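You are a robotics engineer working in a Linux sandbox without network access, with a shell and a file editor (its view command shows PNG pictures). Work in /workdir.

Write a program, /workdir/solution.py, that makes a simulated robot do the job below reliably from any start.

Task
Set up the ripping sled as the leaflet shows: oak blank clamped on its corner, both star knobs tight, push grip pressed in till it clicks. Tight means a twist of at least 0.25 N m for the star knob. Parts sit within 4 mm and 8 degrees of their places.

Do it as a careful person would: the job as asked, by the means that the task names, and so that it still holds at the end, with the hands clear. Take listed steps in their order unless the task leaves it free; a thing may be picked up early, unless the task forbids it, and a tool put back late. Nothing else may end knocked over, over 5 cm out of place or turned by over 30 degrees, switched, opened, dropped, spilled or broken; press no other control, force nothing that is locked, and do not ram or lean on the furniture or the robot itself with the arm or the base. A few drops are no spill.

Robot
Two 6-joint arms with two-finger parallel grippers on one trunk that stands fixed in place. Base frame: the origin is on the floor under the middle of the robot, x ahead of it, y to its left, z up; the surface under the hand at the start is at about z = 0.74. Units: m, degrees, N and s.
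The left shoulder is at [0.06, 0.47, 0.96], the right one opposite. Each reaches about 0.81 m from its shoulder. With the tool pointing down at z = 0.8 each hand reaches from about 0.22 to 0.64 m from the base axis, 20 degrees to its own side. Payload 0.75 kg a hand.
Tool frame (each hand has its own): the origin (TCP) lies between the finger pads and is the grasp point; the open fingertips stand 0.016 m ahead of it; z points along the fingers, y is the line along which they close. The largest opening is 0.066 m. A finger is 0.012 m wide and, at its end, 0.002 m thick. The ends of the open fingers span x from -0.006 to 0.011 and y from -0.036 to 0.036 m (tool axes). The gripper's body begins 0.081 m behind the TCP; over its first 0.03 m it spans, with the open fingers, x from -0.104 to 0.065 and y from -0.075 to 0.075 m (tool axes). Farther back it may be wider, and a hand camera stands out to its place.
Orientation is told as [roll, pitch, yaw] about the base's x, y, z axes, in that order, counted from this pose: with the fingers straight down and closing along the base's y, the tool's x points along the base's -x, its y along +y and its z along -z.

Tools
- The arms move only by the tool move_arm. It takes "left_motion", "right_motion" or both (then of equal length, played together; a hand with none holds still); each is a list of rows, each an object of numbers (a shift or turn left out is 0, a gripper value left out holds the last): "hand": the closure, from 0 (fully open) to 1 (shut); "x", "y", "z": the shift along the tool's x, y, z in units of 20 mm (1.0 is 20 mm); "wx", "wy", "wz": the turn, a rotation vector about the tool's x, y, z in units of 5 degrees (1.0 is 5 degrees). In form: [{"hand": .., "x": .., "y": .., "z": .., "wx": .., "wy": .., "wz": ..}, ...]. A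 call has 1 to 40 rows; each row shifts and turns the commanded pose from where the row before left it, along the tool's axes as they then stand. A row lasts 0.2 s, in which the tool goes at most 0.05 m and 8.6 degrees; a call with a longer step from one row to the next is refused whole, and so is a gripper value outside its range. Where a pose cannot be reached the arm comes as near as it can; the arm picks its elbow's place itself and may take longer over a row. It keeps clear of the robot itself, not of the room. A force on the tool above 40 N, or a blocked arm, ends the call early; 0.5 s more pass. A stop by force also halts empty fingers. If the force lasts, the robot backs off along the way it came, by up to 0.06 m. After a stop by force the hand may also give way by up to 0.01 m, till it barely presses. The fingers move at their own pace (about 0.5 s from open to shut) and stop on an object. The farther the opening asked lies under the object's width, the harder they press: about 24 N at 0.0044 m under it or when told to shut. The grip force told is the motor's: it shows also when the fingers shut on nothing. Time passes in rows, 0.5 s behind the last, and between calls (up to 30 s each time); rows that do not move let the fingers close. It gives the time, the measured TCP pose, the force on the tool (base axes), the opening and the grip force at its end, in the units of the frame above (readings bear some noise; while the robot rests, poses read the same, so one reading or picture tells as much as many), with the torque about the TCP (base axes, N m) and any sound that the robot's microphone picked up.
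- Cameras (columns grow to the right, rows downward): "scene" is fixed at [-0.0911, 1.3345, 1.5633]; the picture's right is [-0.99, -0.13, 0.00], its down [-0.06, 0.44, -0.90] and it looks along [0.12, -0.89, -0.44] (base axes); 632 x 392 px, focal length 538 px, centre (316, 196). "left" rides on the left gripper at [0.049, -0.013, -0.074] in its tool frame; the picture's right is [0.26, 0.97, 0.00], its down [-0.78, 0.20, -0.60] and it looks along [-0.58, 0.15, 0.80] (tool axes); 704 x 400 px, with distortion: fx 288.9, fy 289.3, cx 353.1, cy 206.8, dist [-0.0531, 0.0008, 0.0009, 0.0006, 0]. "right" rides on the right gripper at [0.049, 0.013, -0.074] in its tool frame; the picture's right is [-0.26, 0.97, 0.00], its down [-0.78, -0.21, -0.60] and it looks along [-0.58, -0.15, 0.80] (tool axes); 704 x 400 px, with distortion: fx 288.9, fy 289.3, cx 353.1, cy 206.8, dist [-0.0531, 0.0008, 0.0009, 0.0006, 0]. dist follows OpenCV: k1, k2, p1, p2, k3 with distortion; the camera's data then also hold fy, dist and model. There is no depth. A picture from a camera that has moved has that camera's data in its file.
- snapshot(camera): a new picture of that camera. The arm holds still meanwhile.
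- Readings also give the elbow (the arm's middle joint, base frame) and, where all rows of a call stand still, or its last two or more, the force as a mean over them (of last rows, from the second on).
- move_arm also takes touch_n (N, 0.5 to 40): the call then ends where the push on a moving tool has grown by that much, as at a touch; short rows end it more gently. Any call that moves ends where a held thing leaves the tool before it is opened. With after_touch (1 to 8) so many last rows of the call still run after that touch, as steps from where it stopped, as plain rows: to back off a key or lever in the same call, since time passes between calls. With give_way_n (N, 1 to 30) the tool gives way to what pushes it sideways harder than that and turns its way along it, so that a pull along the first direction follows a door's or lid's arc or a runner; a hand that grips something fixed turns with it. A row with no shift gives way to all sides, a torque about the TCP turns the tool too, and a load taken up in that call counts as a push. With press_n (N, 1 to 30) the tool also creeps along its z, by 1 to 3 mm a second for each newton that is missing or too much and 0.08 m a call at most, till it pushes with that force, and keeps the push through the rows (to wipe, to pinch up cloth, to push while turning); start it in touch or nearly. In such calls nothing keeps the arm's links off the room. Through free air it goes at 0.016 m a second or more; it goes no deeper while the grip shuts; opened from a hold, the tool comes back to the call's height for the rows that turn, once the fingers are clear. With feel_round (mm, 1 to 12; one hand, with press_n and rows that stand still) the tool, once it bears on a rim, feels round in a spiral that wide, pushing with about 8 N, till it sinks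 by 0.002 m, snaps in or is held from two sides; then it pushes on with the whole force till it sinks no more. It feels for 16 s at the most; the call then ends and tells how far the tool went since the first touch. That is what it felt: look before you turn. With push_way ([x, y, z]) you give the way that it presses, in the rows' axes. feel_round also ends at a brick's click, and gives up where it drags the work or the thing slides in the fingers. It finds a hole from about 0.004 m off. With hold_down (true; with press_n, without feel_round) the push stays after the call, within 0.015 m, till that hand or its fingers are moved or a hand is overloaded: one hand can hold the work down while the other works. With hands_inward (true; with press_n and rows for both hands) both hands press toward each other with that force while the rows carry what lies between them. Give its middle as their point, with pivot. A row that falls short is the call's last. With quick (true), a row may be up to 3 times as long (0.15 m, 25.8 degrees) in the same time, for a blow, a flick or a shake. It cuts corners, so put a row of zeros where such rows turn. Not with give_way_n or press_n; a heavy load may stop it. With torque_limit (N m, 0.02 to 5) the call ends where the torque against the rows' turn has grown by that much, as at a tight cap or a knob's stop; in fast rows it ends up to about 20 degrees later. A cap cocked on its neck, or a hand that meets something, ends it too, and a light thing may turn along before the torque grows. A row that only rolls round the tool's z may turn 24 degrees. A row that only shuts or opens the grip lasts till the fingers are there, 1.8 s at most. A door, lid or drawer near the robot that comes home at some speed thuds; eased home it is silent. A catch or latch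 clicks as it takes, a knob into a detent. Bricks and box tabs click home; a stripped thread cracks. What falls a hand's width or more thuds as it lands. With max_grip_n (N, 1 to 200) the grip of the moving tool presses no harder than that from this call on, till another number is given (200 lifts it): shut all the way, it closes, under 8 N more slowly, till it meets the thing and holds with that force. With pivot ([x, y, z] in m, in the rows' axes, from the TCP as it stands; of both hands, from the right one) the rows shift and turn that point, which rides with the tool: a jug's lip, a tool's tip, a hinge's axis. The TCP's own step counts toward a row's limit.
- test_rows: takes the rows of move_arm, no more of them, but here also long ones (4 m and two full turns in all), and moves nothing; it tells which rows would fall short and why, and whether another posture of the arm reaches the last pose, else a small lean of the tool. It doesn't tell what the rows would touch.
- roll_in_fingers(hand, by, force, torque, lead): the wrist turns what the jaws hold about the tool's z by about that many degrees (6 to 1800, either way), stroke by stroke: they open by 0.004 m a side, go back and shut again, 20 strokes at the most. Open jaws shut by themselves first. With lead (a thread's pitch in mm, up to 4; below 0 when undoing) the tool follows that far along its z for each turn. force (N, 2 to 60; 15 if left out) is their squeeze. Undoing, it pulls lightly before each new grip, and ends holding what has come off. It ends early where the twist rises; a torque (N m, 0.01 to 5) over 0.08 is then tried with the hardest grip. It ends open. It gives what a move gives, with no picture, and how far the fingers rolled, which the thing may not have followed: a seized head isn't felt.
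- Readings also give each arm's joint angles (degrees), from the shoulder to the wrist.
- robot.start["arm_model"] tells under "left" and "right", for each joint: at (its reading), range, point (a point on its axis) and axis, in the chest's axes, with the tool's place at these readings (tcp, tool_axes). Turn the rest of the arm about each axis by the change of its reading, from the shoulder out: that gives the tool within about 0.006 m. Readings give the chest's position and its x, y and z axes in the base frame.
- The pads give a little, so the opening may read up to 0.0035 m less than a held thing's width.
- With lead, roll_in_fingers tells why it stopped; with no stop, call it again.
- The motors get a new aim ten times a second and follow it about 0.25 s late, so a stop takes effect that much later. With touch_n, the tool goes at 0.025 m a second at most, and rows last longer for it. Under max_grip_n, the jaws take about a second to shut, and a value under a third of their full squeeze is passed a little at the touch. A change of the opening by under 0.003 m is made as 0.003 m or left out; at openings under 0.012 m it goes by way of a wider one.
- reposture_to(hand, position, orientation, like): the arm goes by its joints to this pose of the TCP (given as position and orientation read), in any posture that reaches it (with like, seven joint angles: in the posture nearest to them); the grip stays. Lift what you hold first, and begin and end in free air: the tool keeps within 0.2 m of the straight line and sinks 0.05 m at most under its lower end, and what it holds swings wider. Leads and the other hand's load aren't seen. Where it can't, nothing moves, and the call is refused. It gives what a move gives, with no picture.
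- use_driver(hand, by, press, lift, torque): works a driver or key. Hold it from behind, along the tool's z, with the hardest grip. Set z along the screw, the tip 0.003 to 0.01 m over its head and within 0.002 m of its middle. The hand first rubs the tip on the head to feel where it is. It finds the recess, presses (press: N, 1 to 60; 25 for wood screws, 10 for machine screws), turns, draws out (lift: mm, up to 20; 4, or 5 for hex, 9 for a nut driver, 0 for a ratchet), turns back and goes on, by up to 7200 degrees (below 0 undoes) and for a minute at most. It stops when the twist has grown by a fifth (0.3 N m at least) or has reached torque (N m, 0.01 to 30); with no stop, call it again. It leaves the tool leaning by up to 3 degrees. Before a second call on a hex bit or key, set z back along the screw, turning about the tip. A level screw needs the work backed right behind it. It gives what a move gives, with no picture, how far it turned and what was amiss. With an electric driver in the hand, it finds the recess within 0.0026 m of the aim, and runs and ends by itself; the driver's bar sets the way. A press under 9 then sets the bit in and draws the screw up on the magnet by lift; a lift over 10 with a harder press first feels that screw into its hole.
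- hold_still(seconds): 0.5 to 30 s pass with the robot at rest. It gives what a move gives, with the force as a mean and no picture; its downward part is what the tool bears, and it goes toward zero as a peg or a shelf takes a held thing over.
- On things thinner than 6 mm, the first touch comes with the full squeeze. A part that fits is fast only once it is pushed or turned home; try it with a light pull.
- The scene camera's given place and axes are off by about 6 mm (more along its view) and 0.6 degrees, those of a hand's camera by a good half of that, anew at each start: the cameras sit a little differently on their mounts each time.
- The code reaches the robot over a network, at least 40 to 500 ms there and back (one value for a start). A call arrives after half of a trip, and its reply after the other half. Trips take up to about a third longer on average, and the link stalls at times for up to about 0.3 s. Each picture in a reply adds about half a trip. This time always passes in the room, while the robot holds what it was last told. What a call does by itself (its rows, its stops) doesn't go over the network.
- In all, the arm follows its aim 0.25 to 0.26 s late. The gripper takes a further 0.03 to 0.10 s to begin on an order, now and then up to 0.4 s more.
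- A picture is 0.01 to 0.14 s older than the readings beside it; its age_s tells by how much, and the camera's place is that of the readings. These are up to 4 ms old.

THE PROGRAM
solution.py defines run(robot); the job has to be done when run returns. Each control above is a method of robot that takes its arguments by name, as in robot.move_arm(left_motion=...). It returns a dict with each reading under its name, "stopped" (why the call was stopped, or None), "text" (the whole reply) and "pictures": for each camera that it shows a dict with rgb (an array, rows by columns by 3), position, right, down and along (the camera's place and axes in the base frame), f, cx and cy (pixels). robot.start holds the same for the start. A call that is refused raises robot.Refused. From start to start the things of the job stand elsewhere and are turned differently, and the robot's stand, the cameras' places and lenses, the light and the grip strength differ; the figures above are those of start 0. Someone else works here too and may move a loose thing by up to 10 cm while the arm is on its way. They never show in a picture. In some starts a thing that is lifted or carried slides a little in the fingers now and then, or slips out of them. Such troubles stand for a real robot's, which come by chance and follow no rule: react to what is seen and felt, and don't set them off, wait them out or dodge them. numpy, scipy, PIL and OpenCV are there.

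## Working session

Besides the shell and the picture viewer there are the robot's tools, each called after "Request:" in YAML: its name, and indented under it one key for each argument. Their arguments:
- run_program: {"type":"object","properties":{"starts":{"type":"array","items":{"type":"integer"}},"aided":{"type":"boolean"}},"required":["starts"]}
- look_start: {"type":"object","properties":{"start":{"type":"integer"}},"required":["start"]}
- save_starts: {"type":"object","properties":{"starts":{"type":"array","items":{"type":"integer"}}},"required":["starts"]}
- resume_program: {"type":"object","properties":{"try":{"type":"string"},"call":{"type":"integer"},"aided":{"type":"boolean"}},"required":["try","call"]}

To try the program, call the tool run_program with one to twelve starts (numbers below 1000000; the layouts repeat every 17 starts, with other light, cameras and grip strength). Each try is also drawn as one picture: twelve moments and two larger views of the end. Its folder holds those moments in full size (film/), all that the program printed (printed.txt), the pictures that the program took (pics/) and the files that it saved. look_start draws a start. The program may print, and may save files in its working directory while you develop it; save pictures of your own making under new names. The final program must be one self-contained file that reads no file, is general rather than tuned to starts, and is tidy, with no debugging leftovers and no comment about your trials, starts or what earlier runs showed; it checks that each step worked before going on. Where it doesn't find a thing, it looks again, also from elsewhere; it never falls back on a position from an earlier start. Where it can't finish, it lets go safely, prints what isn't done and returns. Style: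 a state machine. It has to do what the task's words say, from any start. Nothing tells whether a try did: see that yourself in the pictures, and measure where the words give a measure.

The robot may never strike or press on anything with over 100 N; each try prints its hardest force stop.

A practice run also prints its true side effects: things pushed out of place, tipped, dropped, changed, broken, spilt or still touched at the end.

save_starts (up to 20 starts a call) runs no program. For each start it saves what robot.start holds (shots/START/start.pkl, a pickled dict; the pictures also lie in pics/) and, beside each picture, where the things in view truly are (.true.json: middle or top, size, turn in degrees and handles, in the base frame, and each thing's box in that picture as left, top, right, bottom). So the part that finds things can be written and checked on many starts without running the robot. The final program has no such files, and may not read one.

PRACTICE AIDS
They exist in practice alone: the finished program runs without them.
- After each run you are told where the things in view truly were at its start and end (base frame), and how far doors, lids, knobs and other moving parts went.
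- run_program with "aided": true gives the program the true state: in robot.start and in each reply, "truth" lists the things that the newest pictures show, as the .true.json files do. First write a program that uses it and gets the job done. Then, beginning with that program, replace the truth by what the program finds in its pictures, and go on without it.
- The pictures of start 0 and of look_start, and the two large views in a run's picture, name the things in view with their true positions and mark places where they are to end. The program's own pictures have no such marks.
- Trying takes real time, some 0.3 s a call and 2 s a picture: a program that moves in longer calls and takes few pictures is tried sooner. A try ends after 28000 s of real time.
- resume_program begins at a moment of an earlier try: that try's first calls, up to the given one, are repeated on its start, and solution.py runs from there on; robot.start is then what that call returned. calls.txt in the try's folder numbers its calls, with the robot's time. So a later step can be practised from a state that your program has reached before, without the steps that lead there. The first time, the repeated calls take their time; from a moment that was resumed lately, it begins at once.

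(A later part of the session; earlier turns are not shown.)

Request:
run_program:
  starts: [19,24,25,26,27,28]
  aided: true

```text
start 19: the program ran to its end; ended at 1381 s after 780 calls; force stops 7, the hardest at 51 N; side effects: sl stick on the floor; sl base was pushed out of place; picture: runs/025_start19/film.png
truly, at the start (base frame, m): vee block middle [0.552, -0.109, 0.755], turned -2.0 degrees; end stop middle [0.286, 0.077, 0.766], turned -140.0 degrees; heel post middle [0.431, -0.476, 0.777], turned 90.0 degrees; clamp bar middle [0.618, 0.088, 0.748], turned -117.0 degrees; vee block middle [0.291, -0.006, 0.755], turned 143.0 degrees; end stop middle [0.336, 0.156, 0.766], turned 13.0 degrees; heel post middle [0.626, -0.367, 0.777], turned 177.0 degrees; clamp bar middle [0.296, 0.252, 0.748], turned 97.0 degrees; washer middle [0.328, -0.41, 0.753], turned -90.0 degrees; short oak blank middle [0.29, -0.179, 0.755], turned -89.0 degrees; star knob middle [0.54, -0.326, 0.751], turned -52.0 degrees; star knob middle [0.587, -0.23, 0.751], turned 0.0 degrees; push grip middle [0.409, -0.33, 0.755], turned -173.0 degrees; ripping sled middle [0.442, -0.125, 0.79], turned -90.0 degrees; rubber ring middle [0.488, 0.282, 0.744], turned -90.0 degrees; rubber ring middle [0.552, 0.282, 0.744], turned -90.0 degrees
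truly, at the end (base frame, m): vee block middle [0.306, -0.045, 0.779], turned 72.0 degrees; end stop middle [0.255, -0.238, 0.771], turned 72.0 degrees; heel post middle [0.345, -0.204, 0.787], turned 151.0 degrees; clamp bar middle [0.307, -0.192, 0.818], turned 71.0 degrees; washer middle [0.309, -0.373, 0.741], turned 163.0 degrees; vee block middle [0.263, -0.178, 0.779], turned 72.0 degrees; end stop middle [0.334, 0.008, 0.772], turned -108.0 degrees; heel post middle [0.387, -0.072, 0.787], turned -97.0 degrees; clamp bar middle [0.35, -0.059, 0.818], turned -109.0 degrees; washer middle [0.374, -0.185, 0.744], turned 50.0 degrees; short oak blank middle [0.36, -0.129, 0.015], turned 110.0 degrees; star knob middle [0.557, -0.333, 0.751], turned -58.0 degrees; star knob middle [0.587, -0.23, 0.751], turned 0.0 degrees; push grip middle [0.307, -0.109, 0.775], turned -113.0 degrees; rubber ring middle [0.488, 0.35, 0.744], turned -90.0 degrees; rubber ring middle [0.488, 0.282, 0.744], turned -90.0 degrees
Not done: washer, washer, star knob, star knob (stopped in row 3 (right hand): the force on the tool passed its limit at 44 N (the readings are from after the stop); the commanded pose is now the measured one)
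[133] TROUBLE test drop
[300] TROUBLE test drop
[485]    SLID blank 0.86 204 [-6.  -0.2  0.5  0.   1.2  0.5] [0.7, 0.86, 0.7, 0.76]
[529] TROUBLE test drop
[560]    SLID clamp bar 0.81 246 [ 6.3  0.2 -0.7  0.7 11.   0.8] [0.41, 0.8, 0.78, 0.81]
[597] TROUBLE test drop
[663] TROUBLE test drop
[691] TROUBLE test drop
[700] TROUBLE the washer isn't where it was
[730] TROUBLE stopped in row 9 (right hand): the arm was blocked (hand on something outside); the commanded pose is now the measured one
[736] TROUBLE stopped in row 7 (right hand): the force on the tool passed its limit at 45 N (the readings are from after the stop); the commanded pose
[742] TROUBLE stopped in row 6 (right hand): the force on the tool passed its limit at 51 N (the readings are from after the stop); the commanded pose
[748] TROUBLE stopped in row 7 (right hand): the force on the tool passed its limit at 46 N (the readings are from after the stop); the commanded pose
[754] TROUBLE stopped in row 6 (right hand): the force on the tool passed its limit at 48 N (the readings are from after the stop); the commanded pose
[761] TROUBLE stopped in row 3 (right hand): the force on the tool passed its limit at 40 N (the readings are from after the stop); the commanded pose
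[768] TROUBLE stopped in row 3 (right hand): the force on the tool passed its limit at 40 N (the readings are from after the stop); the commanded pose
[775] TROUBLE stopped in row 3 (right hand): the force on the tool passed its limit at 44 N (the readings are from after the stop); the commanded pose
[780] END cpu 272 t 1381

start 24: the program ran to its end; ended at 1164 s after 558 calls; force stops 0; side effects: none; picture: runs/025_start24/film.png
truly, at the start (base frame, m): vee block middle [0.563, 0.169, 0.755], turned 105.0 degrees; end stop middle [0.489, 0.151, 0.766], turned 89.0 degrees; heel post middle [0.68, -0.137, 0.777], turned 50.0 degrees; clamp bar middle [0.632, 0.201, 0.748], turned 11.0 degrees; washer middle [0.322, -0.31, 0.753], turned -90.0 degrees; vee block middle [0.365, 0.269, 0.755], turned 70.0 degrees; end stop middle [0.427, 0.177, 0.766], turned -26.0 degrees; heel post middle [0.623, -0.026, 0.777], turned 104.0 degrees; clamp bar middle [0.539, 0.277, 0.748], turned 128.0 degrees; washer middle [0.374, -0.308, 0.753], turned -93.0 degrees; short oak blank middle [0.332, 0.059, 0.755], turned -73.0 degrees; star knob middle [0.595, -0.245, 0.751], turned -164.0 degrees; star knob middle [0.357, -0.23, 0.751], turned -121.0 degrees; push grip middle [0.661, -0.333, 0.755], turned -36.0 degrees; ripping sled middle [0.492, -0.025, 0.79], turned -90.0 degrees; rubber ring middle [0.538, 0.382, 0.744], turned -90.0 degrees
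truly, at the end (base frame, m): vee block middle [0.46, 0.045, 0.768], turned 90.0 degrees; end stop middle [0.46, -0.154, 0.773], turned -90.0 degrees; heel post middle [0.601, -0.019, 0.751], turned 53.0 degrees; clamp bar middle [0.632, 0.201, 0.748], turned 11.0 degrees; vee block middle [0.46, -0.095, 0.768], turned 90.0 degrees; end stop middle [0.46, 0.104, 0.773], turned -90.0 degrees; heel post middle [0.536, -0.095, 0.785], turned 31.0 degrees; clamp bar middle [0.539, 0.277, 0.748], turned 128.0 degrees; washer middle [0.374, -0.308, 0.753], turned -93.0 degrees; short oak blank middle [0.332, 0.059, 0.755], turned -73.0 degrees; star knob middle [0.357, -0.23, 0.751], turned -121.0 degrees; push grip middle [0.53, -0.025, 0.787], turned -163.0 degrees; rubber ring middle [0.538, 0.45, 0.744], turned -90.0 degrees; rubber ring middle [0.538, 0.382, 0.744], turned -90.0 degrees; rubber ring middle [0.602, 0.45, 0.744], turned -90.0 degrees
Not done: heel post, blank, clamp bar, clamp bar, washer, washer, star knob, star knob (the heel post isn't where it was)
[160] TROUBLE test drop
[269] TROUBLE test drop
[351] TROUBLE test drop
[397] TROUBLE the heel post isn't where it was
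[413] TROUBLE the heel post isn't where it was
[429] TROUBLE the heel post isn't where it was
[445] TROUBLE the heel post isn't where it was
[461] TROUBLE the heel post isn't where it was
[477] TROUBLE the heel post isn't where it was
[493] TROUBLE the heel post isn't where it was
[509] TROUBLE the heel post isn't where it was
[525] TROUBLE the heel post isn't where it was
[541] TROUBLE the heel post isn't where it was
[557] TROUBLE the heel post isn't where it was
[558] END cpu 371 t 1164

start 25: the program ran to its end; ended at 2976 s after 1341 calls; force stops 0; side effects: none; picture: runs/025_start25/film.png
truly, at the start (base frame, m): vee block middle [0.434, 0.411, 0.755], turned 19.0 degrees; end stop middle [0.367, 0.327, 0.766], turned 134.0 degrees; heel post middle [0.601, -0.192, 0.777], turned 114.0 degrees; clamp bar middle [0.649, 0.124, 0.748], turned 146.0 degrees; washer middle [0.322, -0.26, 0.753], turned -90.0 degrees; vee block middle [0.311, 0.269, 0.755], turned 109.0 degrees; end stop middle [0.57, 0.364, 0.766], turned 124.0 degrees; heel post middle [0.658, -0.217, 0.777], turned 37.0 degrees; clamp bar middle [0.545, 0.269, 0.748], turned 176.0 degrees; washer middle [0.381, -0.261, 0.753], turned -94.0 degrees; short oak blank middle [0.327, 0.04, 0.755], turned -98.0 degrees; star knob middle [0.376, -0.179, 0.751], turned 146.0 degrees; star knob middle [0.327, -0.315, 0.751], turned -1.0 degrees; push grip middle [0.496, -0.306, 0.759], turned -80.0 degrees; ripping sled middle [0.492, 0.025, 0.79], turned -90.0 degrees; rubber ring middle [0.538, 0.432, 0.744], turned -90.0 degrees
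truly, at the end (base frame, m): vee block middle [0.458, -0.051, 0.768], turned 89.0 degrees; end stop middle [0.458, 0.246, 0.748], turned 30.0 degrees; heel post middle [0.533, -0.052, 0.785], turned 53.0 degrees; clamp bar middle [0.496, -0.051, 0.818], turned 90.0 degrees; vee block middle [0.46, 0.089, 0.768], turned 89.0 degrees; end stop middle [0.458, -0.109, 0.773], turned 89.0 degrees; heel post middle [0.535, 0.088, 0.785], turned -2.0 degrees; clamp bar middle [0.497, 0.089, 0.818], turned -91.0 degrees; short oak blank middle [0.459, 0.018, 0.79], turned 89.0 degrees; star knob middle [0.74, 0.004, 0.751], turned 173.0 degrees; star knob middle [0.5, -0.051, 0.84], turned -74.0 degrees; push grip middle [0.529, 0.018, 0.787], turned -157.0 degrees; rubber ring middle [0.538, 0.432, 0.744], turned -90.0 degrees; rubber ring middle [0.538, 0.5, 0.744], turned -90.0 degrees; rubber ring middle [0.538, 0.568, 0.744], turned -90.0 degrees; rubber ring middle [0.602, 0.432, 0.744], turned -90.0 degrees
Not done: star knob (the star knob isn't where it was)
[79] TROUBLE test drop
[171] TROUBLE test drop
[202] TROUBLE test drop
[279] TROUBLE test drop
[416] TROUBLE test drop
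[447] TROUBLE test drop
[620] TROUBLE test drop
[731] TROUBLE test drop
[760] TROUBLE test drop
[1116]    TWIST 0.48 after 46.78 in all 2243.62
[1138] TROUBLE test drop
[1186] TROUBLE the star knob isn't where it was
[1203] TROUBLE the star knob isn't where it was
[1220] TROUBLE the star knob isn't where it was
[1237] TROUBLE the star knob isn't where it was
[1254] TROUBLE the star knob isn't where it was
[1271] TROUBLE the star knob isn't where it was
[1287] TROUBLE the star knob isn't where it was
[1304] TROUBLE the star knob isn't where it was
[1322] TROUBLE the star knob isn't where it was
[1339] TROUBLE the star knob isn't where it was
[1341] END cpu 556 t 2976

start 26: the program ran to its end; ended at 3222 s after 1461 calls; force stops 0; side effects: none; picture: runs/025_start26/film.png
truly, at the start (base frame, m): vee block middle [0.354, 0.341, 0.755], turned -141.0 degrees; end stop middle [0.627, 0.014, 0.766], turned -126.0 degrees; heel post middle [0.637, -0.292, 0.777], turned 83.0 degrees; clamp bar middle [0.511, 0.136, 0.748], turned -98.0 degrees; washer middle [0.33, -0.359, 0.753], turned -94.0 degrees; vee block middle [0.34, 0.227, 0.755], turned -64.0 degrees; end stop middle [0.368, -0.013, 0.766], turned 136.0 degrees; heel post middle [0.583, -0.286, 0.777], turned -115.0 degrees; clamp bar middle [0.532, 0.218, 0.748], turned 98.0 degrees; washer middle [0.376, -0.357, 0.753], turned -92.0 degrees; short oak blank middle [0.336, -0.189, 0.755], turned 73.0 degrees; star knob middle [0.433, -0.283, 0.751], turned -151.0 degrees; star knob middle [0.633, -0.216, 0.751], turned 1.0 degrees; push grip middle [0.649, -0.124, 0.755], turned 70.0 degrees; ripping sled middle [0.492, -0.075, 0.79], turned -90.0 degrees; rubber ring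 middle [0.538, 0.332, 0.744], turned -90.0 degrees
truly, at the end (base frame, m): vee block middle [0.455, -0.143, 0.768], turned 89.0 degrees; end stop middle [0.459, 0.056, 0.773], turned -91.0 degrees; heel post middle [0.531, -0.144, 0.785], turned 83.0 degrees; clamp bar middle [0.493, -0.143, 0.818], turned 90.0 degrees; washer middle [0.497, -0.144, 0.827], turned 101.0 degrees; vee block middle [0.458, -0.003, 0.768], turned 89.0 degrees; end stop middle [0.454, -0.202, 0.773], turned -91.0 degrees; heel post middle [0.533, -0.004, 0.785], turned -124.0 degrees; clamp bar middle [0.496, -0.004, 0.818], turned -89.0 degrees; short oak blank middle [0.457, -0.073, 0.79], turned 89.0 degrees; star knob middle [0.497, -0.144, 0.84], turned -124.0 degrees; star knob middle [0.5, -0.004, 0.84], turned -19.0 degrees; push grip middle [0.526, -0.074, 0.787], turned 172.0 degrees; rubber ring middle [0.538, 0.4, 0.744], turned -90.0 degrees; rubber ring middle [0.538, 0.332, 0.744], turned -90.0 degrees; rubber ring middle [0.602, 0.4, 0.744], turned -90.0 degrees
The sled is set up.
[130] TROUBLE test drop
[389] TROUBLE test drop
[399] TROUBLE the heel post isn't where it was
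[583] TROUBLE test drop
[592] TROUBLE the clamp bar isn't where it was
[621] TROUBLE test drop
[768] TROUBLE test drop
[834] TROUBLE test drop
[898] TROUBLE test drop
[1280]    TWIST 0.49 after 43.81 in all 2239.31
[1439]    TWIST 0.52 after 18.48 in all 2220.31
[1457]    TWIST 0.71 after 5.10 in all 2244.42
[1461] END cpu 490 t 3222

start 27: the program ran to its end; ended at 2286 s after 1384 calls; force stops 0; side effects: none; picture: runs/025_start27/film.png
truly, at the start (base frame, m): vee block middle [0.302, 0.225, 0.755], turned 43.0 degrees; end stop middle [0.596, 0.093, 0.766], turned 131.0 degrees; heel post middle [0.432, -0.171, 0.777], turned -120.0 degrees; clamp bar middle [0.606, 0.21, 0.748], turned -167.0 degrees; washer middle [0.333, -0.259, 0.753], turned -89.0 degrees; vee block middle [0.503, 0.364, 0.755], turned -31.0 degrees; end stop middle [0.307, 0.41, 0.766], turned -154.0 degrees; heel post middle [0.694, -0.087, 0.777], turned 6.0 degrees; clamp bar middle [0.451, 0.259, 0.748], turned 97.0 degrees; washer middle [0.376, -0.254, 0.752], turned -92.0 degrees; short oak blank middle [0.368, 0.1, 0.755], turned 90.0 degrees; star knob middle [0.355, -0.195, 0.751], turned 154.0 degrees; star knob middle [0.507, -0.181, 0.751], turned -24.0 degrees; push grip middle [0.605, -0.197, 0.755], turned -109.0 degrees; ripping sled middle [0.492, 0.025, 0.79], turned -90.0 degrees
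truly, at the end (base frame, m): vee block middle [0.461, 0.1, 0.768], turned 87.0 degrees; end stop middle [0.464, 0.159, 0.773], turned 88.0 degrees; heel post middle [0.536, 0.097, 0.785], turned 179.0 degrees; clamp bar middle [0.492, -0.042, 0.818], turned -91.0 degrees; washer middle [0.503, 0.098, 0.827], turned -17.0 degrees; vee block middle [0.455, -0.04, 0.768], turned 87.0 degrees; end stop middle [0.452, -0.099, 0.773], turned 88.0 degrees; heel post middle [0.53, -0.044, 0.785], turned -36.0 degrees; clamp bar middle [0.499, 0.098, 0.818], turned -91.0 degrees; short oak blank middle [0.458, 0.03, 0.79], turned 87.0 degrees; star knob middle [0.503, 0.098, 0.84], turned -170.0 degrees; star knob middle [0.496, -0.041, 0.84], turned -26.0 degrees; push grip middle [0.527, 0.027, 0.787], turned -154.0 degrees; rubber ring middle [0.538, 0.432, 0.744], turned -90.0 degrees; rubber ring middle [0.538, 0.5, 0.744], turned -90.0 degrees; rubber ring middle [0.538, 0.568, 0.744], turned -90.0 degrees
The sled is set up.
[139] TROUBLE test drop
[219] TROUBLE the end stop isn't where it was
[303] TROUBLE test drop
[414] TROUBLE test drop
[441]    SLID heel post 0.74 146 [-10.3   0.1  -5.8   0.5  -1.7  -0.9] [0.36, 0.7, 0.74, 0.67]
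[444] TROUBLE test drop
[662] TROUBLE test drop
[701]    SLID washer 0.77 69 [-0.7 -0.3 -0.6 -0.4  5.2  0.2] [0.62, 0.77, 0.78, 0.59]
[704] TROUBLE test drop
[759] TROUBLE test drop
[791] TROUBLE test drop
[1030]    TWIST 0.12 after 48.07 in all 1948.08
[1080]    TWIST 0.39 after 44.62 in all 2247.53
[1107]    TWIST 0.60 after 4.76 in all 2342.56
[1325]    TWIST 0.09 after 49.10 in all 2060.35
[1361]    TWIST 0.52 after 14.15 in all 2233.76
[1380]    TWIST 0.57 after 4.41 in all 2346.97
[1384] END cpu 243 t 2286

start 28: the program ran to its end; ended at 10859 s after 4536 calls; force stops 0; side effects: none; picture: runs/025_start28/film.png
truly, at the start (base frame, m): vee block middle [0.322, 0.097, 0.755], turned 154.0 degrees; end stop middle [0.623, -0.125, 0.766], turned 33.0 degrees; heel post middle [0.596, -0.219, 0.777], turned 42.0 degrees; clamp bar middle [0.651, 0.133, 0.748], turned -3.0 degrees; washer middle [0.322, -0.41, 0.753], turned -90.0 degrees; vee block middle [0.533, 0.183, 0.755], turned -92.0 degrees; end stop middle [0.296, 0.257, 0.766], turned 128.0 degrees; heel post middle [0.528, -0.457, 0.777], turned 104.0 degrees; clamp bar middle [0.417, 0.109, 0.748], turned -142.0 degrees; washer middle [0.381, -0.408, 0.753], turned -98.0 degrees; short oak blank middle [0.361, -0.09, 0.755], turned 85.0 degrees; star knob middle [0.309, -0.274, 0.751], turned -44.0 degrees; star knob middle [0.391, -0.337, 0.751], turned 62.0 degrees; push grip middle [0.633, -0.324, 0.755], turned -24.0 degrees; ripping sled middle [0.492, -0.125, 0.79], turned -90.0 degrees; rubber ring middle [0.538, 0.282, 0.744], turned -90.0 degrees
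truly, at the end (base frame, m): vee block middle [0.458, -0.195, 0.768], turned 90.0 degrees; end stop middle [0.458, -0.253, 0.773], turned 90.0 degrees; heel post middle [0.534, -0.055, 0.785], turned -44.0 degrees; clamp bar middle [0.495, -0.196, 0.818], turned -90.0 degrees; washer middle [0.322, -0.41, 0.753], turned -90.0 degrees; vee block middle [0.458, -0.055, 0.768], turned -90.0 degrees; end stop middle [0.458, 0.004, 0.773], turned -90.0 degrees; heel post middle [0.534, -0.195, 0.785], turned 19.0 degrees; clamp bar middle [0.303, 0.006, 0.79], turned 90.0 degrees; washer middle [0.381, -0.408, 0.753], turned -98.0 degrees; short oak blank middle [0.458, -0.124, 0.79], turned 90.0 degrees; star knob middle [0.356, -0.171, 0.751], turned -165.0 degrees; star knob middle [0.391, -0.337, 0.751], turned 62.0 degrees; push grip middle [0.528, -0.125, 0.787], turned -168.0 degrees; rubber ring middle [0.538, 0.35, 0.744], turned -90.0 degrees; rubber ring middle [0.538, 0.282, 0.744], turned -90.0 degrees
Not done: clamp bar, washer, washer, star knob, star knob (stopped in row 10 (right hand): the held thing left the tool; the commanded pose is now the measured one)
[276] TROUBLE test drop
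[304] TROUBLE test drop
[486] TROUBLE test drop
[495] TROUBLE the clamp bar isn't where it was
[524] TROUBLE test drop
[591] TROUBLE the clamp bar isn't where it was
[614] TROUBLE the clamp bar isn't where it was
[637] TROUBLE the clamp bar isn't where it was
[993] TROUBLE test drop
[1022] TROUBLE test drop
[1075] TROUBLE stopped in row 6 (right hand): the held thing left the tool; the commanded pose is now the measured one
[1201] TROUBLE stopped in row 4 (right hand): the held thing left the tool; the commanded pose is now the measured one
[1842] TROUBLE stopped in row 10 (right hand): the held thing left the tool; the commanded pose is now the measured one
[2009]    SLID star knob 0.85 148 [-0.3 -0.2  2.5  0.7  0.5 -0.2] [0.74, 0.71, 0.85, 0.72]
[2386]    SLID star knob 0.84 148 [-0.5 -0.1  3.  -0.1  1.3  0.3] [0.7, 0.71, 0.84, 0.74]
[2728]    SLID star knob 0.82 147 [-0.2 -0.2  2.7  1.  -0.   0.7] [0.71, 0.72, 0.82, 0.73]
[3122]    SLID star knob 0.71 213 [ 2.1  0.3  1.9  0.3 -3.1 -0. ] [0.33, 0.71, 0.71, 0.35]
[3438]    SLID star knob 0.85 146 [-0.  -0.3  2.8  1.8  0.3  0.8] [0.71, 0.85, 0.71, 0.73]
[3949]    SLID star knob 0.83 147 [ 0.2 -0.2  3.3  0.2  0.6 -0.2] [0.72, 0.83, 0.76, 0.73]
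[4536] END cpu 4174 t 10859
```

```bash
cd /workdir && cat src/l_job.py
```

```text
from k_hands import *


# ---------------------------------------------------------------- the job

def pair(kind, x, y, z, depth, **more):
    return [Seat(kind, x, side * y, z, depth, **more) for side in (1, -1)]


def leaflet():
    """The leaflet's steps in their order, each with its seats."""
    return [pair(VEE, -32, 70, -8, 8), pair(STOP, -32, 129, -14, 14), [Seat(GRIP, 38, 0, -12.8, 13)],
            pair(POST, 44, 70, -13, 13), [Seat(BLANK, -32, 0, 29, 30, roll=45)], pair(BAR, 10, 70, 50, 26),
            pair(WASHER, 10, 70, 66, 10, ease=4), pair(KNOB, 10, 70, 67.5, 8.5, ease=7.3, sweep=4)]


# Where to aim beside a seat's middle, try after try, in millimetres.
ROSETTE = mm((0, 0), (0, 0), (0, 1.3), (0, -1.3), (1.3, 0), (-1.3, 0))


class Job:
    """The state machine. Each state is a method that gives the next one."""

    MOST_TROUBLES = 10
    MOST_SEARCHES = 3
    MOST_STOPS = 12
    MOST_STATES = 900

    def __init__(self, robot):
        self.rig, self.steps = Hands(robot), leaflet()
        self.foreman = Foreman(self.rig, self.steps)
        self.plan, self.seat, self.seated, self.trouble, self.lost = Plan(), None, None, None, None
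        self.troubles = self.doubts = self.tries = self.searches = 0

    def run(self, state):
        for _ in range(self.MOST_STATES):
            say(state.__name__.upper(), "t", round(LOG.get("clock", 0)))  #dev
            keep(self, state)  #dev
            try:
                state = state()
            except Trouble as trouble:
                say("TROUBLE", trouble)  #dev
                self.trouble, self.troubles = trouble, self.troubles + 1
                state = self.recover if self.troubles <= self.MOST_TROUBLES else None
            if state is None:
                break
        self.finish()

    def open_seats(self):
        return next(filter(None, ([seat for seat in step if not seat.done] for step in self.steps)), [])

    def survey(self):
        """Finds the sled, sets the arms by it, and finds the parts and what else stands on the table."""
        sights = self.rig.calibrate()
        self.rig.take_stock(sights)
        self.rig.map_table(sights)
        self.rig.fill_gaps(sights)
        return self.choose

    def choose(self):
        """Settles what is to be done next."""
        seats, foreman = self.open_seats(), self.foreman
        if not seats:
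            return None
        self.seat, self.tries = next((seat for seat in seats if seat.thing), seats[0]), 0
        if self.seat.thing:
            return self.click if self.seat.kind is GRIP else self.tighten if self.seat.tight else self.screw
        if foreman.stops[self.seat.kind] > self.MOST_STOPS:
            self.trouble = f"no hand gets the {self.seat.kind.name} to its seat"
            return None
        if self.searches >= self.MOST_SEARCHES:
            return None
        if not self.rig.missing and not foreman.loose(self.seat.kind):
            self.rig.missing.append(Thing(self.seat.kind, self.rig.sled.pose))
        if self.rig.missing:
            return self.seek
        self.plan = foreman.rescue() or foreman.deliver(seats) or foreman.unblock(foreman.loose(self.seat.kind))
        if self.plan is None:
            self.plan = Plan()
            raise Lost(foreman.loose(self.seat.kind)[0])
        tell_plan(self.plan)  #dev
        return self.fetch

    def seek(self):
        """Looks for a part that is missing; one that isn't needed yet is looked for again when its turn comes."""
        thing = self.rig.missing[0]
        if not self.rig.seek(thing.kind, thing.middle, self.searches) and thing.kind is self.seat.kind:
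            self.searches += 1
            raise Trouble(f"the {thing.kind.name} isn't to be found")
        self.rig.missing.remove(thing)
        return self.choose

    def fetch(self):
        """Takes the part up."""
        plan = self.plan
        self.foreman.shunned.append(plan.thing.pose @ plan.hold.grasp)
        if self.rig.take(plan.thing, plan.hold, self.doubts > 1):
            self.doubts = 0
            return self.carry
        self.foreman.shunned.pop()
        self.doubts += 1
        return self.choose

    def carry(self):
        """Brings the part over its goal; plans anew if it has slid in the fingers or the sled has moved."""
        rig, plan = self.rig, self.plan
        thing, hold, sled = plan.thing, plan.hold, rig.sled.pose
        over = shift(z=plan.seat.depth if plan.seat else 0)
        sight = rig.hover(thing, hold, over @ plan.target)
        if plan.seat and thing.kind is not BLANK and rig.fix(sight, 21) is None:
            rig.regain(hold.arm)
            rig.hover(thing, hold, over @ rig.sled.pose @ inv(sled) @ plan.target)
        if plan.seat:
            plan.target = rig.sled.pose @ inv(sled) @ plan.target
        slid = gap(hold.shut, inv(thing.local))
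        if norm(slid[3:]) > 7 * DEG or norm(slid[:3]) > 5 * MM or norm(gap(sled, rig.sled.pose)[:2]) > 8 * MM:
            hold.grasp = hold.shut = inv(thing.local)
            hold.cost = 0.0
            planner, seats = self.foreman.planner(thing), self.foreman.seats(thing.kind)
            other = planner.way([hold], plan.seat) if plan.seat else planner.indirect([hold], seats[0])
            if other.hold:
                self.plan = other
                tell_plan(self.plan)  #dev
                return self.carry
        return self.insert if plan.seat else self.set_down

    def set_down(self):
        """Puts the part on the table, to be taken anew."""
        self.foreman.stops[self.plan.thing.kind] += 1
        self.rig.set_down(self.plan.thing, self.plan.hold, self.plan.target)
        return self.choose

    def insert(self):
        """Puts the part into its seat and lets go of it."""
        rig, plan = self.rig, self.plan
        thing, hold, self.seat = plan.thing, plan.hold, plan.seat
        self.seated, aside = inv(rig.sled.pose) @ plan.target, ROSETTE[self.tries % len(ROSETTE)]
        self.tries, rig.link.clicked = self.tries + 1, False
        put_in = rig.start_thread if thing.kind is KNOB else rig.insert
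        if not put_in(thing, hold, plan.seat, self.seated, aside) and not (thing.kind is GRIP and rig.link.clicked):
            if self.tries > len(ROSETTE):
                raise Trouble(f"the {thing.kind.name} doesn't go in")
            hold.arm.sync()
            hold.arm.glide(shift(z=plan.seat.depth + 0.01 + (plan.target - thing.pose)[2, 3]) @ hold.arm.pose(), 0.006)
            plan.target = rig.sled.pose @ self.seated
            return self.carry
        thing.place(thing.pose, rig.gauge)
        rig.withdraw(hold)
        if thing.kind is KNOB:
            self.seat.thing = thing
            return self.screw
        return self.check

    def check(self):
        """Looks whether the part sits in its seat; if it doesn't, it counts as loose again."""
        rig, plan = self.rig, self.plan
        clicked = plan.thing.kind is GRIP and rig.link.clicked
        if not rig.is_seated(plan.hold.arm, plan.thing, self.seated) and not clicked:
            raise Trouble(f"the {plan.thing.kind.name} isn't in its seat")
        self.seat.thing = plan.thing
        return self.click if plan.thing.kind is GRIP and not clicked else self.tick

    def tick(self):
        """Ticks the seat off."""
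        say("DONE", self.seat.kind.name)  #dev
        self.seat.done, self.foreman.shunned, self.foreman.stops[self.seat.kind] = True, [], 0
        self.troubles = self.searches = 0
        return self.choose

    def click(self):
        """Presses the push grip in till it clicks."""
        if not self.rig.push_home(self.seat.thing, self.seat):
            raise Trouble("the push grip hasn't clicked")
        return self.tick

    def take_knob(self):
        """Takes hold of the knob on its stud for a stroke; gives the hold, the stroke's angle and the knob's axis."""
        rig, seat = self.rig, self.seat
        if seat.stroke is None:
            seat.stroke = self.foreman.planner(seat.thing).stroke(seat)
            say("STROKE", seat.stroke[0].arm.side, seat.stroke[1] / DEG, float(seat.stroke[0].cost), "tilt", math.degrees(math.acos(-seat.stroke[0].grasp[2, 2])))  #dev
        hold, angle = seat.stroke
        return hold, angle, rig.regrip(seat.thing, hold, shift(z=max(seat.height, 0)) @ seat.pose)

    def screw(self):
        """Gives the knob one stroke."""
        rig, seat = self.rig, self.seat
        hold, angle, point = self.take_knob()
        hold.arm.bear(2, point)
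        went = rig.orbit(hold.arm, point, angle, 0.02, 2, **({"torque_limit": 0.2} if seat.height < 0.7 * PITCH else {}))
        seat.turned += went
        say("   turned", seat.turned / DEG)  #dev
        rig.release(hold)
        if seat.height < -seat.ease:
            raise Trouble("the star knob doesn't get tight")
        return self.tighten if went < angle - 4 * DEG else self.screw

    def tighten(self):
        """Turns the knob on till it is tight. The other knob, if that was tight before, is then tried once more."""
        rig, seat = self.rig, self.seat
        hold, _, point = self.take_knob()
        went, twist = rig.tighten(hold.arm, point)
        seat.turned += went
        say("   TWIST", twist, "after", went / DEG, "in all", seat.turned / DEG)  #dev
        rig.release(hold)
        if twist < 1.6 * TIGHT:
            return self.screw
        rig.leave()
        if seat.height > 3 * MM:
            raise Trouble("the star knob binds before it is down")
        for twin in self.steps[-1]:
            twin.done = twin.done and seat.tight
        seat.tight = True
        return self.tick

    def recover(self):
        """Gets the hands free after a trouble."""
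        rig = self.rig
        if len(rig.things) < 2:
            return self.survey
        self.lost = self.trouble.thing if isinstance(self.trouble, Lost) else None
        for arm in rig.arms:
            arm.sync()
            load, pinching = rig.load(arm), arm.hand > 0.9 and arm.width > 4 * MM
            if load and pinching and load is not self.lost:
                return self.put_aside
            if pinching:
                arm.grip(min(arm.width + 12 * MM, OPEN))
            self.lost = load or self.lost
        rig.leave()
        return self.write_off if self.lost else self.choose

    def put_aside(self):
        """Plans to set down the part that a hand still holds after a trouble."""
        thing, hold = self.plan.thing, self.plan.hold
        hold.arm.glide(shift(z=0.03) @ hold.arm.pose(), 0.008)
        hold.grasp, hold.shut, hold.cost = inv(thing.local), inv(thing.local), 0.0
        plan = self.foreman.planner(thing).indirect([hold], self.foreman.seats(thing.kind)[0])
        self.plan, self.tries = plan if plan.hold else self.plan, 0
        return self.carry

    def write_off(self):
        """Deals with a part that isn't where it was: one that fell right over its seat may have dropped into it."""
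        rig, plan, lost = self.rig, self.plan, self.lost
        if lost.carrier in rig.arms and plan.seat and norm((lost.pose - plan.target)[:2, 3]) < 0.02:
            lost.place(lost.pose)
            self.seat, self.seated = plan.seat, inv(rig.sled.pose) @ plan.target
            return self.check
        for seat in self.foreman.seats(lost.kind):
            if seat.thing is lost:
                if seat.turned > 4 * math.pi:
                    return self.choose
                seat.thing, seat.done, seat.tight = None, False, False
        rig.miss(lost)
        return self.choose

    def finish(self):
        """Lets go of all, takes the hands away, and tells what isn't done."""
        rig = self.rig
        try:
            for arm in rig.arms:
                if rig.load(arm):
                    rig.lower(rig.load(arm), shift(z=rig.table), 0)
                    rig.load(arm).place(rig.load(arm).pose)
                if arm.hand > 0.9:
                    arm.grip(min(arm.width + 12 * MM, OPEN))
            rig.leave()
            for arm in rig.arms:
                rig.park(arm)
        except Trouble as trouble:
            print("The hands couldn't be taken away:", trouble)
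        undone = [seat.kind.name for step in self.steps for seat in step if not seat.done]
        print(f"Not done: {', '.join(undone)} ({self.trouble})" if undone else "The sled is set up.")


def run(robot):
    return debug(robot)  #dev
    job = Job(robot)
    job.run(job.survey)
```

```bash
cd /workdir && cat src/k_hands.py
```

```text
from j_rig import *


# ---------------------------------------------------------------- handling

TIGHT = 0.25


class Hands(Rig):
    """The motions that the job is made of."""

    def opening(self, hold, tool, most):
        """The widest opening, up to so much over the part's width, at which the hand can come and go."""
        poses = np.array([shift(*hold.way_out(tool) * way) @ tool for way in mm(0, 10, 22, 35)])
        widths = np.minimum(hold.width + np.arange(most, SLACK - MM, -4 * MM), OPEN)
        return max(widths, key=lambda width: min(self.space.gripper(poses, width).min(), 4 * MM))

    def approach(self, thing, hold, tool, sights=None):
        """Brings the open fingers to just short of a part, by a last look if there are earlier ones."""
        arm, around = hold.arm, self.chart([thing])
        whole, self.space = self.space, around
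        width, out = self.opening(hold, tool, 24 * MM), hold.way_out(tool)
        above = max((apply(thing.pose, thing.kind.cloud) - apply(tool, PAD)) @ UP) if out[2] == 1 else 0.02
        self.space = whole
        self.travel(arm, arm.joints(shift(*out * (above + 0.022)) @ tool)[0], width)
        arm.glide(shift(*out * 0.018) @ tool)
        self.space = around
        if sights:
            self.locate(thing, [self.look(arm)] + sights)
            tool = thing.pose @ hold.grasp
        arm.glide(shift(*out * MM) @ tool, 0.006)
        return tool

    def take(self, thing, hold, insist):
        """Takes a thing up; tells False, with nothing touched, if the hold doesn't suit the way it turns out to lie."""
        arm, planned = hold.arm, thing.pose @ hold.grasp
        self.use(arm)
        sights = self.view(arm, thing, planned[:3, :3])
        self.locate(thing, sights)
        tool = thing.pose @ hold.grasp
        before, now = strain(hold, self.chart([thing]), np.array([planned, tool]), Planner.LIFT)
        if now > before + 2 and not insist:
            return False
        tool = self.approach(thing, hold, tool, sights)
        arm.settle(tool, PAD, MM, 1.3 * MM)
        if thing.kind is WASHER and apply(hold.grasp, PAD)[2] > 4.5 * MM:
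            arm.bear(2, PAD)
        self.grasp(thing, hold)
        thing.place(self.in_fingers(thing, hold), arm)
        hold.width = hold.least
        arm.glide(shift(z=Planner.LIFT) @ arm.pose())
        self.check_grip(thing, hold)
        return True

    def grasp(self, thing, hold):
        arm = hold.arm
        arm.grip(0)
        say("   grip", arm.width / MM, "of", hold.least / MM, "tool moved", gap(thing.pose @ hold.grasp, arm.pose()) / U6)  #dev
        if not hold.least - 4.5 * MM < arm.width < hold.width + 4 * MM:
            self.withdraw(hold)
            raise Trouble(f"the fingers missed the {thing.kind.name}")

    def in_fingers(self, thing, hold):
        """A thing's pose once the fingers have squared it up between them."""
        pad = hold.arm.pose() @ shift(*PAD)
        off = gap(pad, thing.pose @ hold.grasp @ shift(*PAD)) * [1, 0, 1, 0, 1, 0]
        return pad @ nudge(off) @ inv(hold.shut @ shift(*PAD))

    def check_grip(self, thing, hold):
        if hold.arm.width < max(hold.width - 12 * MM, 4 * MM):
            raise Lost(thing)

    def release(self, hold):
        hold.arm.sync()
        hold.arm.grip(self.opening(hold, hold.arm.pose(), 12 * MM))

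    def withdraw(self, hold):
        """Opens the fingers and takes them off the part."""
        self.release(hold)
        tool = hold.arm.pose()
        hold.arm.glide(shift(*hold.way_out(tool) * 0.035) @ tool, 0.01)
        self.remap()

    def hover(self, thing, hold, pose):
        """Brings a held part high over a pose, and looks how it sits in the fingers."""
        arm = hold.arm
        q, spare = arm.joints(np.array([shift(z=z) @ pose @ inv(thing.local) for z in mm(55, 40, 20)]))
        self.travel(arm, q[np.argmax(np.r_[spare[:-1] > 6 * MM, True])])
        self.check_grip(thing, hold)
        sight = self.look(arm)
        self.behold(thing, sight)
        return sight

    def lower(self, thing, goal, floor):
        """Lowers a held part, steering it gently, till it is so high over its goal or bears on something; gives its height."""
        arm, aim = thing.carrier, apply(goal, thing.kind.middle)
        while thing.middle[2] > aim[2] + floor:
            before, askew = thing.middle, rotvec(goal[:3, :3] @ thing.pose[:3, :3].T)
            aside = unit((aim - before)[:2]) * np.clip(norm((aim - before)[:2]) - 0.7 * MM, 0, 1.2 * MM)
            turn = frame(rot(unit(askew) * np.clip(norm(askew) - 0.7 * DEG, 0, DEG)))
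            down = min(4 * MM, before[2] - aim[2] - floor + 2 * MM)
            arm.follow([shift(*before + [*aside, -down]) @ turn @ shift(*-before) @ arm.pose()], 0.003)
            if thing.middle[2] > before[2] - MM:
                arm.bear(4, thing.local[:3, 3])
            say("      lower", (thing.middle - aim) / MM, gap(goal, thing.pose)[3:] / DEG, arm.slack() / DEG)  #dev
            if thing.middle[2] > before[2] - MM:
                break
        return thing.middle[2] - aim[2]

    def set_down(self, thing, hold, target):
        """Puts a held thing on the table."""
        arm = hold.arm
        arm.glide(shift(z=6 * MM) @ target @ inv(thing.local), 0.008)
        arm.settle(shift(z=4 * MM) @ target @ inv(thing.local), PAD, 2 * MM, 3 * MM, 3)
        height = self.lower(thing, target, -3 * MM)
        say("   set down", gap(target, thing.pose) / U6)  #dev
        if height > 5 * MM:
            self.bare[footprints([thing], self.table, 0.01)] = False
            raise Trouble("the spot on the table isn't free")
        thing.place(shift(*(thing.middle - apply(target, thing.kind.middle))[:2]) @ target)
        self.withdraw(hold)

    def enter(self, thing, hold, seat, seated, aside):
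        """Lines a held part up over its seat, which is given in the sled's frame, and starts it in; gives that in the room."""
        arm, goal, over = hold.arm, self.sled.pose @ seated, shift(*aside, seat.depth + 7 * MM)
        for _ in range(3):
            arm.glide(over @ goal @ inv(thing.local), 0.008)
            self.check_grip(thing, hold)
            goal = self.observe(thing, seated)
            if norm(gap(over @ goal, thing.pose) / [1, 1, 2, 12, 12, 12]) < 6 * MM:
                break
        mouth = shift(*aside, seat.depth) @ goal
        arm.settle(mouth @ inv(thing.local), thing.local[:3, 3], 0.4 * MM, 1.5 * MM, 9, 3 * MM)
        arm.drop(thing.pose[2, 3] - mouth[2, 3] + 1.5 * MM)
        say("   entered", (thing.pose - mouth)[:3, 3] / MM)  #dev
        return shift(*aside) @ goal

    def insert(self, thing, hold, seat, seated, aside):
        """Puts a held part into its seat; tells whether it went far enough in to be let go."""
        arm, enough = hold.arm, min(seat.depth - 3.5 * MM, 6 * MM)
        goal = self.enter(thing, hold, seat, seated, aside)
        if self.lower(thing, goal, seat.ease - MM) > enough and thing.kind not in (WASHER, BLANK):
            arm.feel(8, 3)
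            self.gauge.loosen(3 * MM, DEG)
            say("   felt", (thing.middle - apply(goal, thing.kind.middle)) / MM)  #dev
            self.lower(thing, shift(*(thing.pose - goal)[:2, 3]) @ goal, seat.ease - MM)
        self.check_grip(thing, hold)
        goal = self.observe(thing, seated)
        off = thing.middle - apply(goal, thing.kind.middle)
        say("   IN" if off[2] < enough else "   NOT IN", off / MM, gap(goal, thing.pose)[3:] / DEG)  #dev
        if thing.kind is BLANK and off[2] < enough:
            arm.settle(goal @ inv(thing.local), thing.local[:3, 3], 1.2 * MM, 2 * MM, 4)
        self.park(self.other(arm))
        return off[2] < enough

    def start_thread(self, thing, hold, seat, seated, aside):
        """Sets a held knob on its stud and turns it with a light push; tells whether the thread has caught it."""
        arm, point = hold.arm, apply(thing.local, mm(0, 0, 18))
        goal = self.enter(thing, hold, seat, seated, aside)
        self.lower(thing, goal, seat.depth)
        arm.bear(3, point)
        say("   bears", (thing.pose - goal)[:3, 3] / MM)  #dev
        seat.turned = self.orbit(arm, point, 60 * DEG, 0.01, 3)
        say("   threaded", (thing.pose - goal)[:3, 3] / MM)  #dev
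        if arm.is_held(point):
            return True
        self.orbit(arm, point, -seat.turned - 8 * DEG, 0.01)
        return False

    def push_home(self, thing, seat):
        """Presses on the top of a seated part with the shut fingertips till it clicks; tells whether it did."""
        self.remap(thing)
        top, pushes = apply(self.sled.pose @ seat.pose, [0, 0, thing.kind.cloud[:, 2].max()]), []
        tips = mm((-1.3, 0, 16), (8.4, 0, 16))
        for arm, yaw, tilt in itertools.product(self.arms, circle(12), np.arange(-48, 49, 6) * DEG):
            turn = rot_z(heading(top - arm.shoulder) + yaw) @ rot_y(tilt) @ DOWN
            point = tips[(tips @ turn[2]).argmin()] if tilt else tips.mean(0)
            hold = Hold(arm, thing.kind, inv(thing.pose) @ frame(turn, top - turn @ point), 0.0, 0)
            hold.cost = strain(hold, self.space, thing.pose @ hold.grasp, 0.04) + 2 * abs(math.sin(yaw))
            pushes.append((hold, point))
        hold, point = min(pushes, key=lambda push: push[0].cost)
        if hold.cost == np.inf:
            raise Trouble(f"no hand can press on the {thing.kind.name}")
        arm = hold.arm
        self.use(arm)
        self.locate(thing, self.view(arm, thing, (thing.pose @ hold.grasp)[:3, :3]))
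        tool = thing.pose @ hold.grasp
        self.travel(arm, arm.joints(shift(z=0.025) @ tool)[0], 0.0)
        arm.glide(shift(z=4 * MM) @ tool, 0.006)
        arm.settle(shift(z=3 * MM) @ tool, point, 0.8 * MM, 2 * MM)
        arm.glide(shift(z=-MM) @ tool, 0.003)
        self.link.clicked = False
        for force in (4, 8, 13, 18, 24, 30, 34):
            arm.bear(force, point)
            off = apply(arm.pose(), point) - apply(tool, point)
            say("   push", force, off / MM, np.array(arm.readings["wrist_force"]))  #dev
            if self.link.clicked or norm(off[:2]) > 7 * MM:
                break
        arm.sync()
        arm.glide(shift(z=0.03) @ arm.pose())
        self.gauge.loosen(2 * MM, DEG)
        return self.link.clicked

    def orbit(self, arm, point, angle, pace, force=0, **options):
        """Turns the hand clockwise round the upright through a point of it; gives how far it went before any stop."""
        done = 0.0
        while abs(angle - done) > 3 * DEG:
            step = float(np.clip(angle - done, -65 * DEG, 65 * DEG))
            start, axis = arm.pose(), shift(*apply(arm.pose(), point))
            poses = [axis @ frame(rot_z(-a)) @ inv(axis) @ start for a in np.linspace(0, step, 8)[1:]]
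            stopped = arm.follow(poses, pace, force, **options)
            went = -rotvec(arm.pose()[:3, :3] @ start[:3, :3].T)[2]
            say("      orbit", went / DEG, (apply(arm.pose(), point) - axis[:3, 3]) / MM, arm.slack() / DEG, "twist", self.twist(arm, point), stopped and self.link.reply["stopped"][:90])  #dev
            done += went
            if stopped or abs(went) < abs(step) / 2 or self.twist(arm, point) > 1.3 * TIGHT:
                break
        return done

    def twist(self, arm, point):
        """The torque against a clockwise turn round the upright through a point of the tool."""
        lever = arm.pose()[:3, :3] @ point
        return float(arm.readings["ft_torque"][2] - np.cross(lever, arm.readings["wrist_force"])[2])

    def spot_knob(self, thing, sights, rise):
        """Sets the place of a knob on its stud by pictures, given how sure its height is; tells whether it is there."""
        pose = thing.pose
        starts = [pose @ frame(rot_z(a)) for a in np.arange(0, 60, 15) * DEG]
        match = best(lay_over(KNOB, start, resting(KNOB, start, 2, 10, rise, 0.5), sights, bodies(self.things, thing),
                              (6, 4, 2, 1.2, 0.8)) for start in starts)
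        say("   knob", match.score, match.count, gap(pose, match.pose)[:3] / MM)  #dev
        shown("knob", (KNOB, match.pose))  #dev
        if match.merit > 0.42:
            thing.place(frame(pose[:3, :3], match.pose[:3, 3]), self.gauge)
        return match.merit > 0.42

    def regrip(self, thing, hold, seated):
        """Takes a knob on its stud anew, which is given in the sled's frame; gives the knob's axis as a point of the tool."""
        arm, pose = hold.arm, self.sled.pose @ seated
        pose[:2, 3] = thing.pose[:2, 3]
        tool, axis = pose @ hold.grasp, shift(*pose[:3, 3])
        thing.place(pose, self.gauge)
        back = rotvec(tool[:3, :3] @ arm.pose()[:3, :3].T)[2] % (2 * math.pi)
        off = gap(axis @ frame(rot_z(back)) @ inv(axis) @ arm.pose(), tool)
        near = norm(off[:3]) < 6 * MM and norm(off[3:]) < 6 * DEG and back < 270 * DEG
        if near:
            arm.follow([axis @ frame(rot_z(a - back)) @ inv(axis) @ tool for a in np.linspace(0, back, 25)[1:]], 0.03)
        if not near or not self.spot_knob(thing, [self.look(arm)], 0.8):
            self.leave()
            self.use(arm)
            sights = self.view(arm, thing, tool[:3, :3])
            if self.fix(sights[0], 21) is None:
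                self.regain(arm)
            thing.place(self.sled.pose @ seated, self.gauge)
            if not (self.spot_knob(thing, sights, 0.8) or self.spot_knob(thing, self.tour(arm, thing.middle, CLOSE_VIEWS), 3)):
                raise Lost(thing)
            self.approach(thing, hold, thing.pose @ hold.grasp)
            self.spot_knob(thing, [self.look(arm)], 0.8)
        arm.settle(thing.pose @ hold.grasp, PAD, MM, 1.5 * MM, 4)
        self.grasp(thing, hold)
        return apply(inv(arm.pose()), apply(self.in_fingers(thing, hold), mm(0, 0, 18)))

    def tighten(self, arm, point):
        """Turns a knob on by small steps, bearing down so that the sled stays; gives how far, and the most twist held."""
        arm.bear(8, point)
        turned, twists, held = 0.0, [0.0], 0.0
        while len(twists) < 15 and held < 2 * TIGHT:
            turned += self.orbit(arm, point, 3.5 * DEG, 0.005, 8)
            twists.append(self.twist(arm, point))
            held = max(held, min(twists[-2:]))
        return turned, held

    def leave(self):
        """Lifts both hands clear of whatever they are close to."""
        self.remap()
        for arm in self.arms:
            if self.space.gripper(arm.pose(), arm.width) < 12 * MM:
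                arm.glide(shift(z=0.035) @ arm.pose(), 0.01)
```

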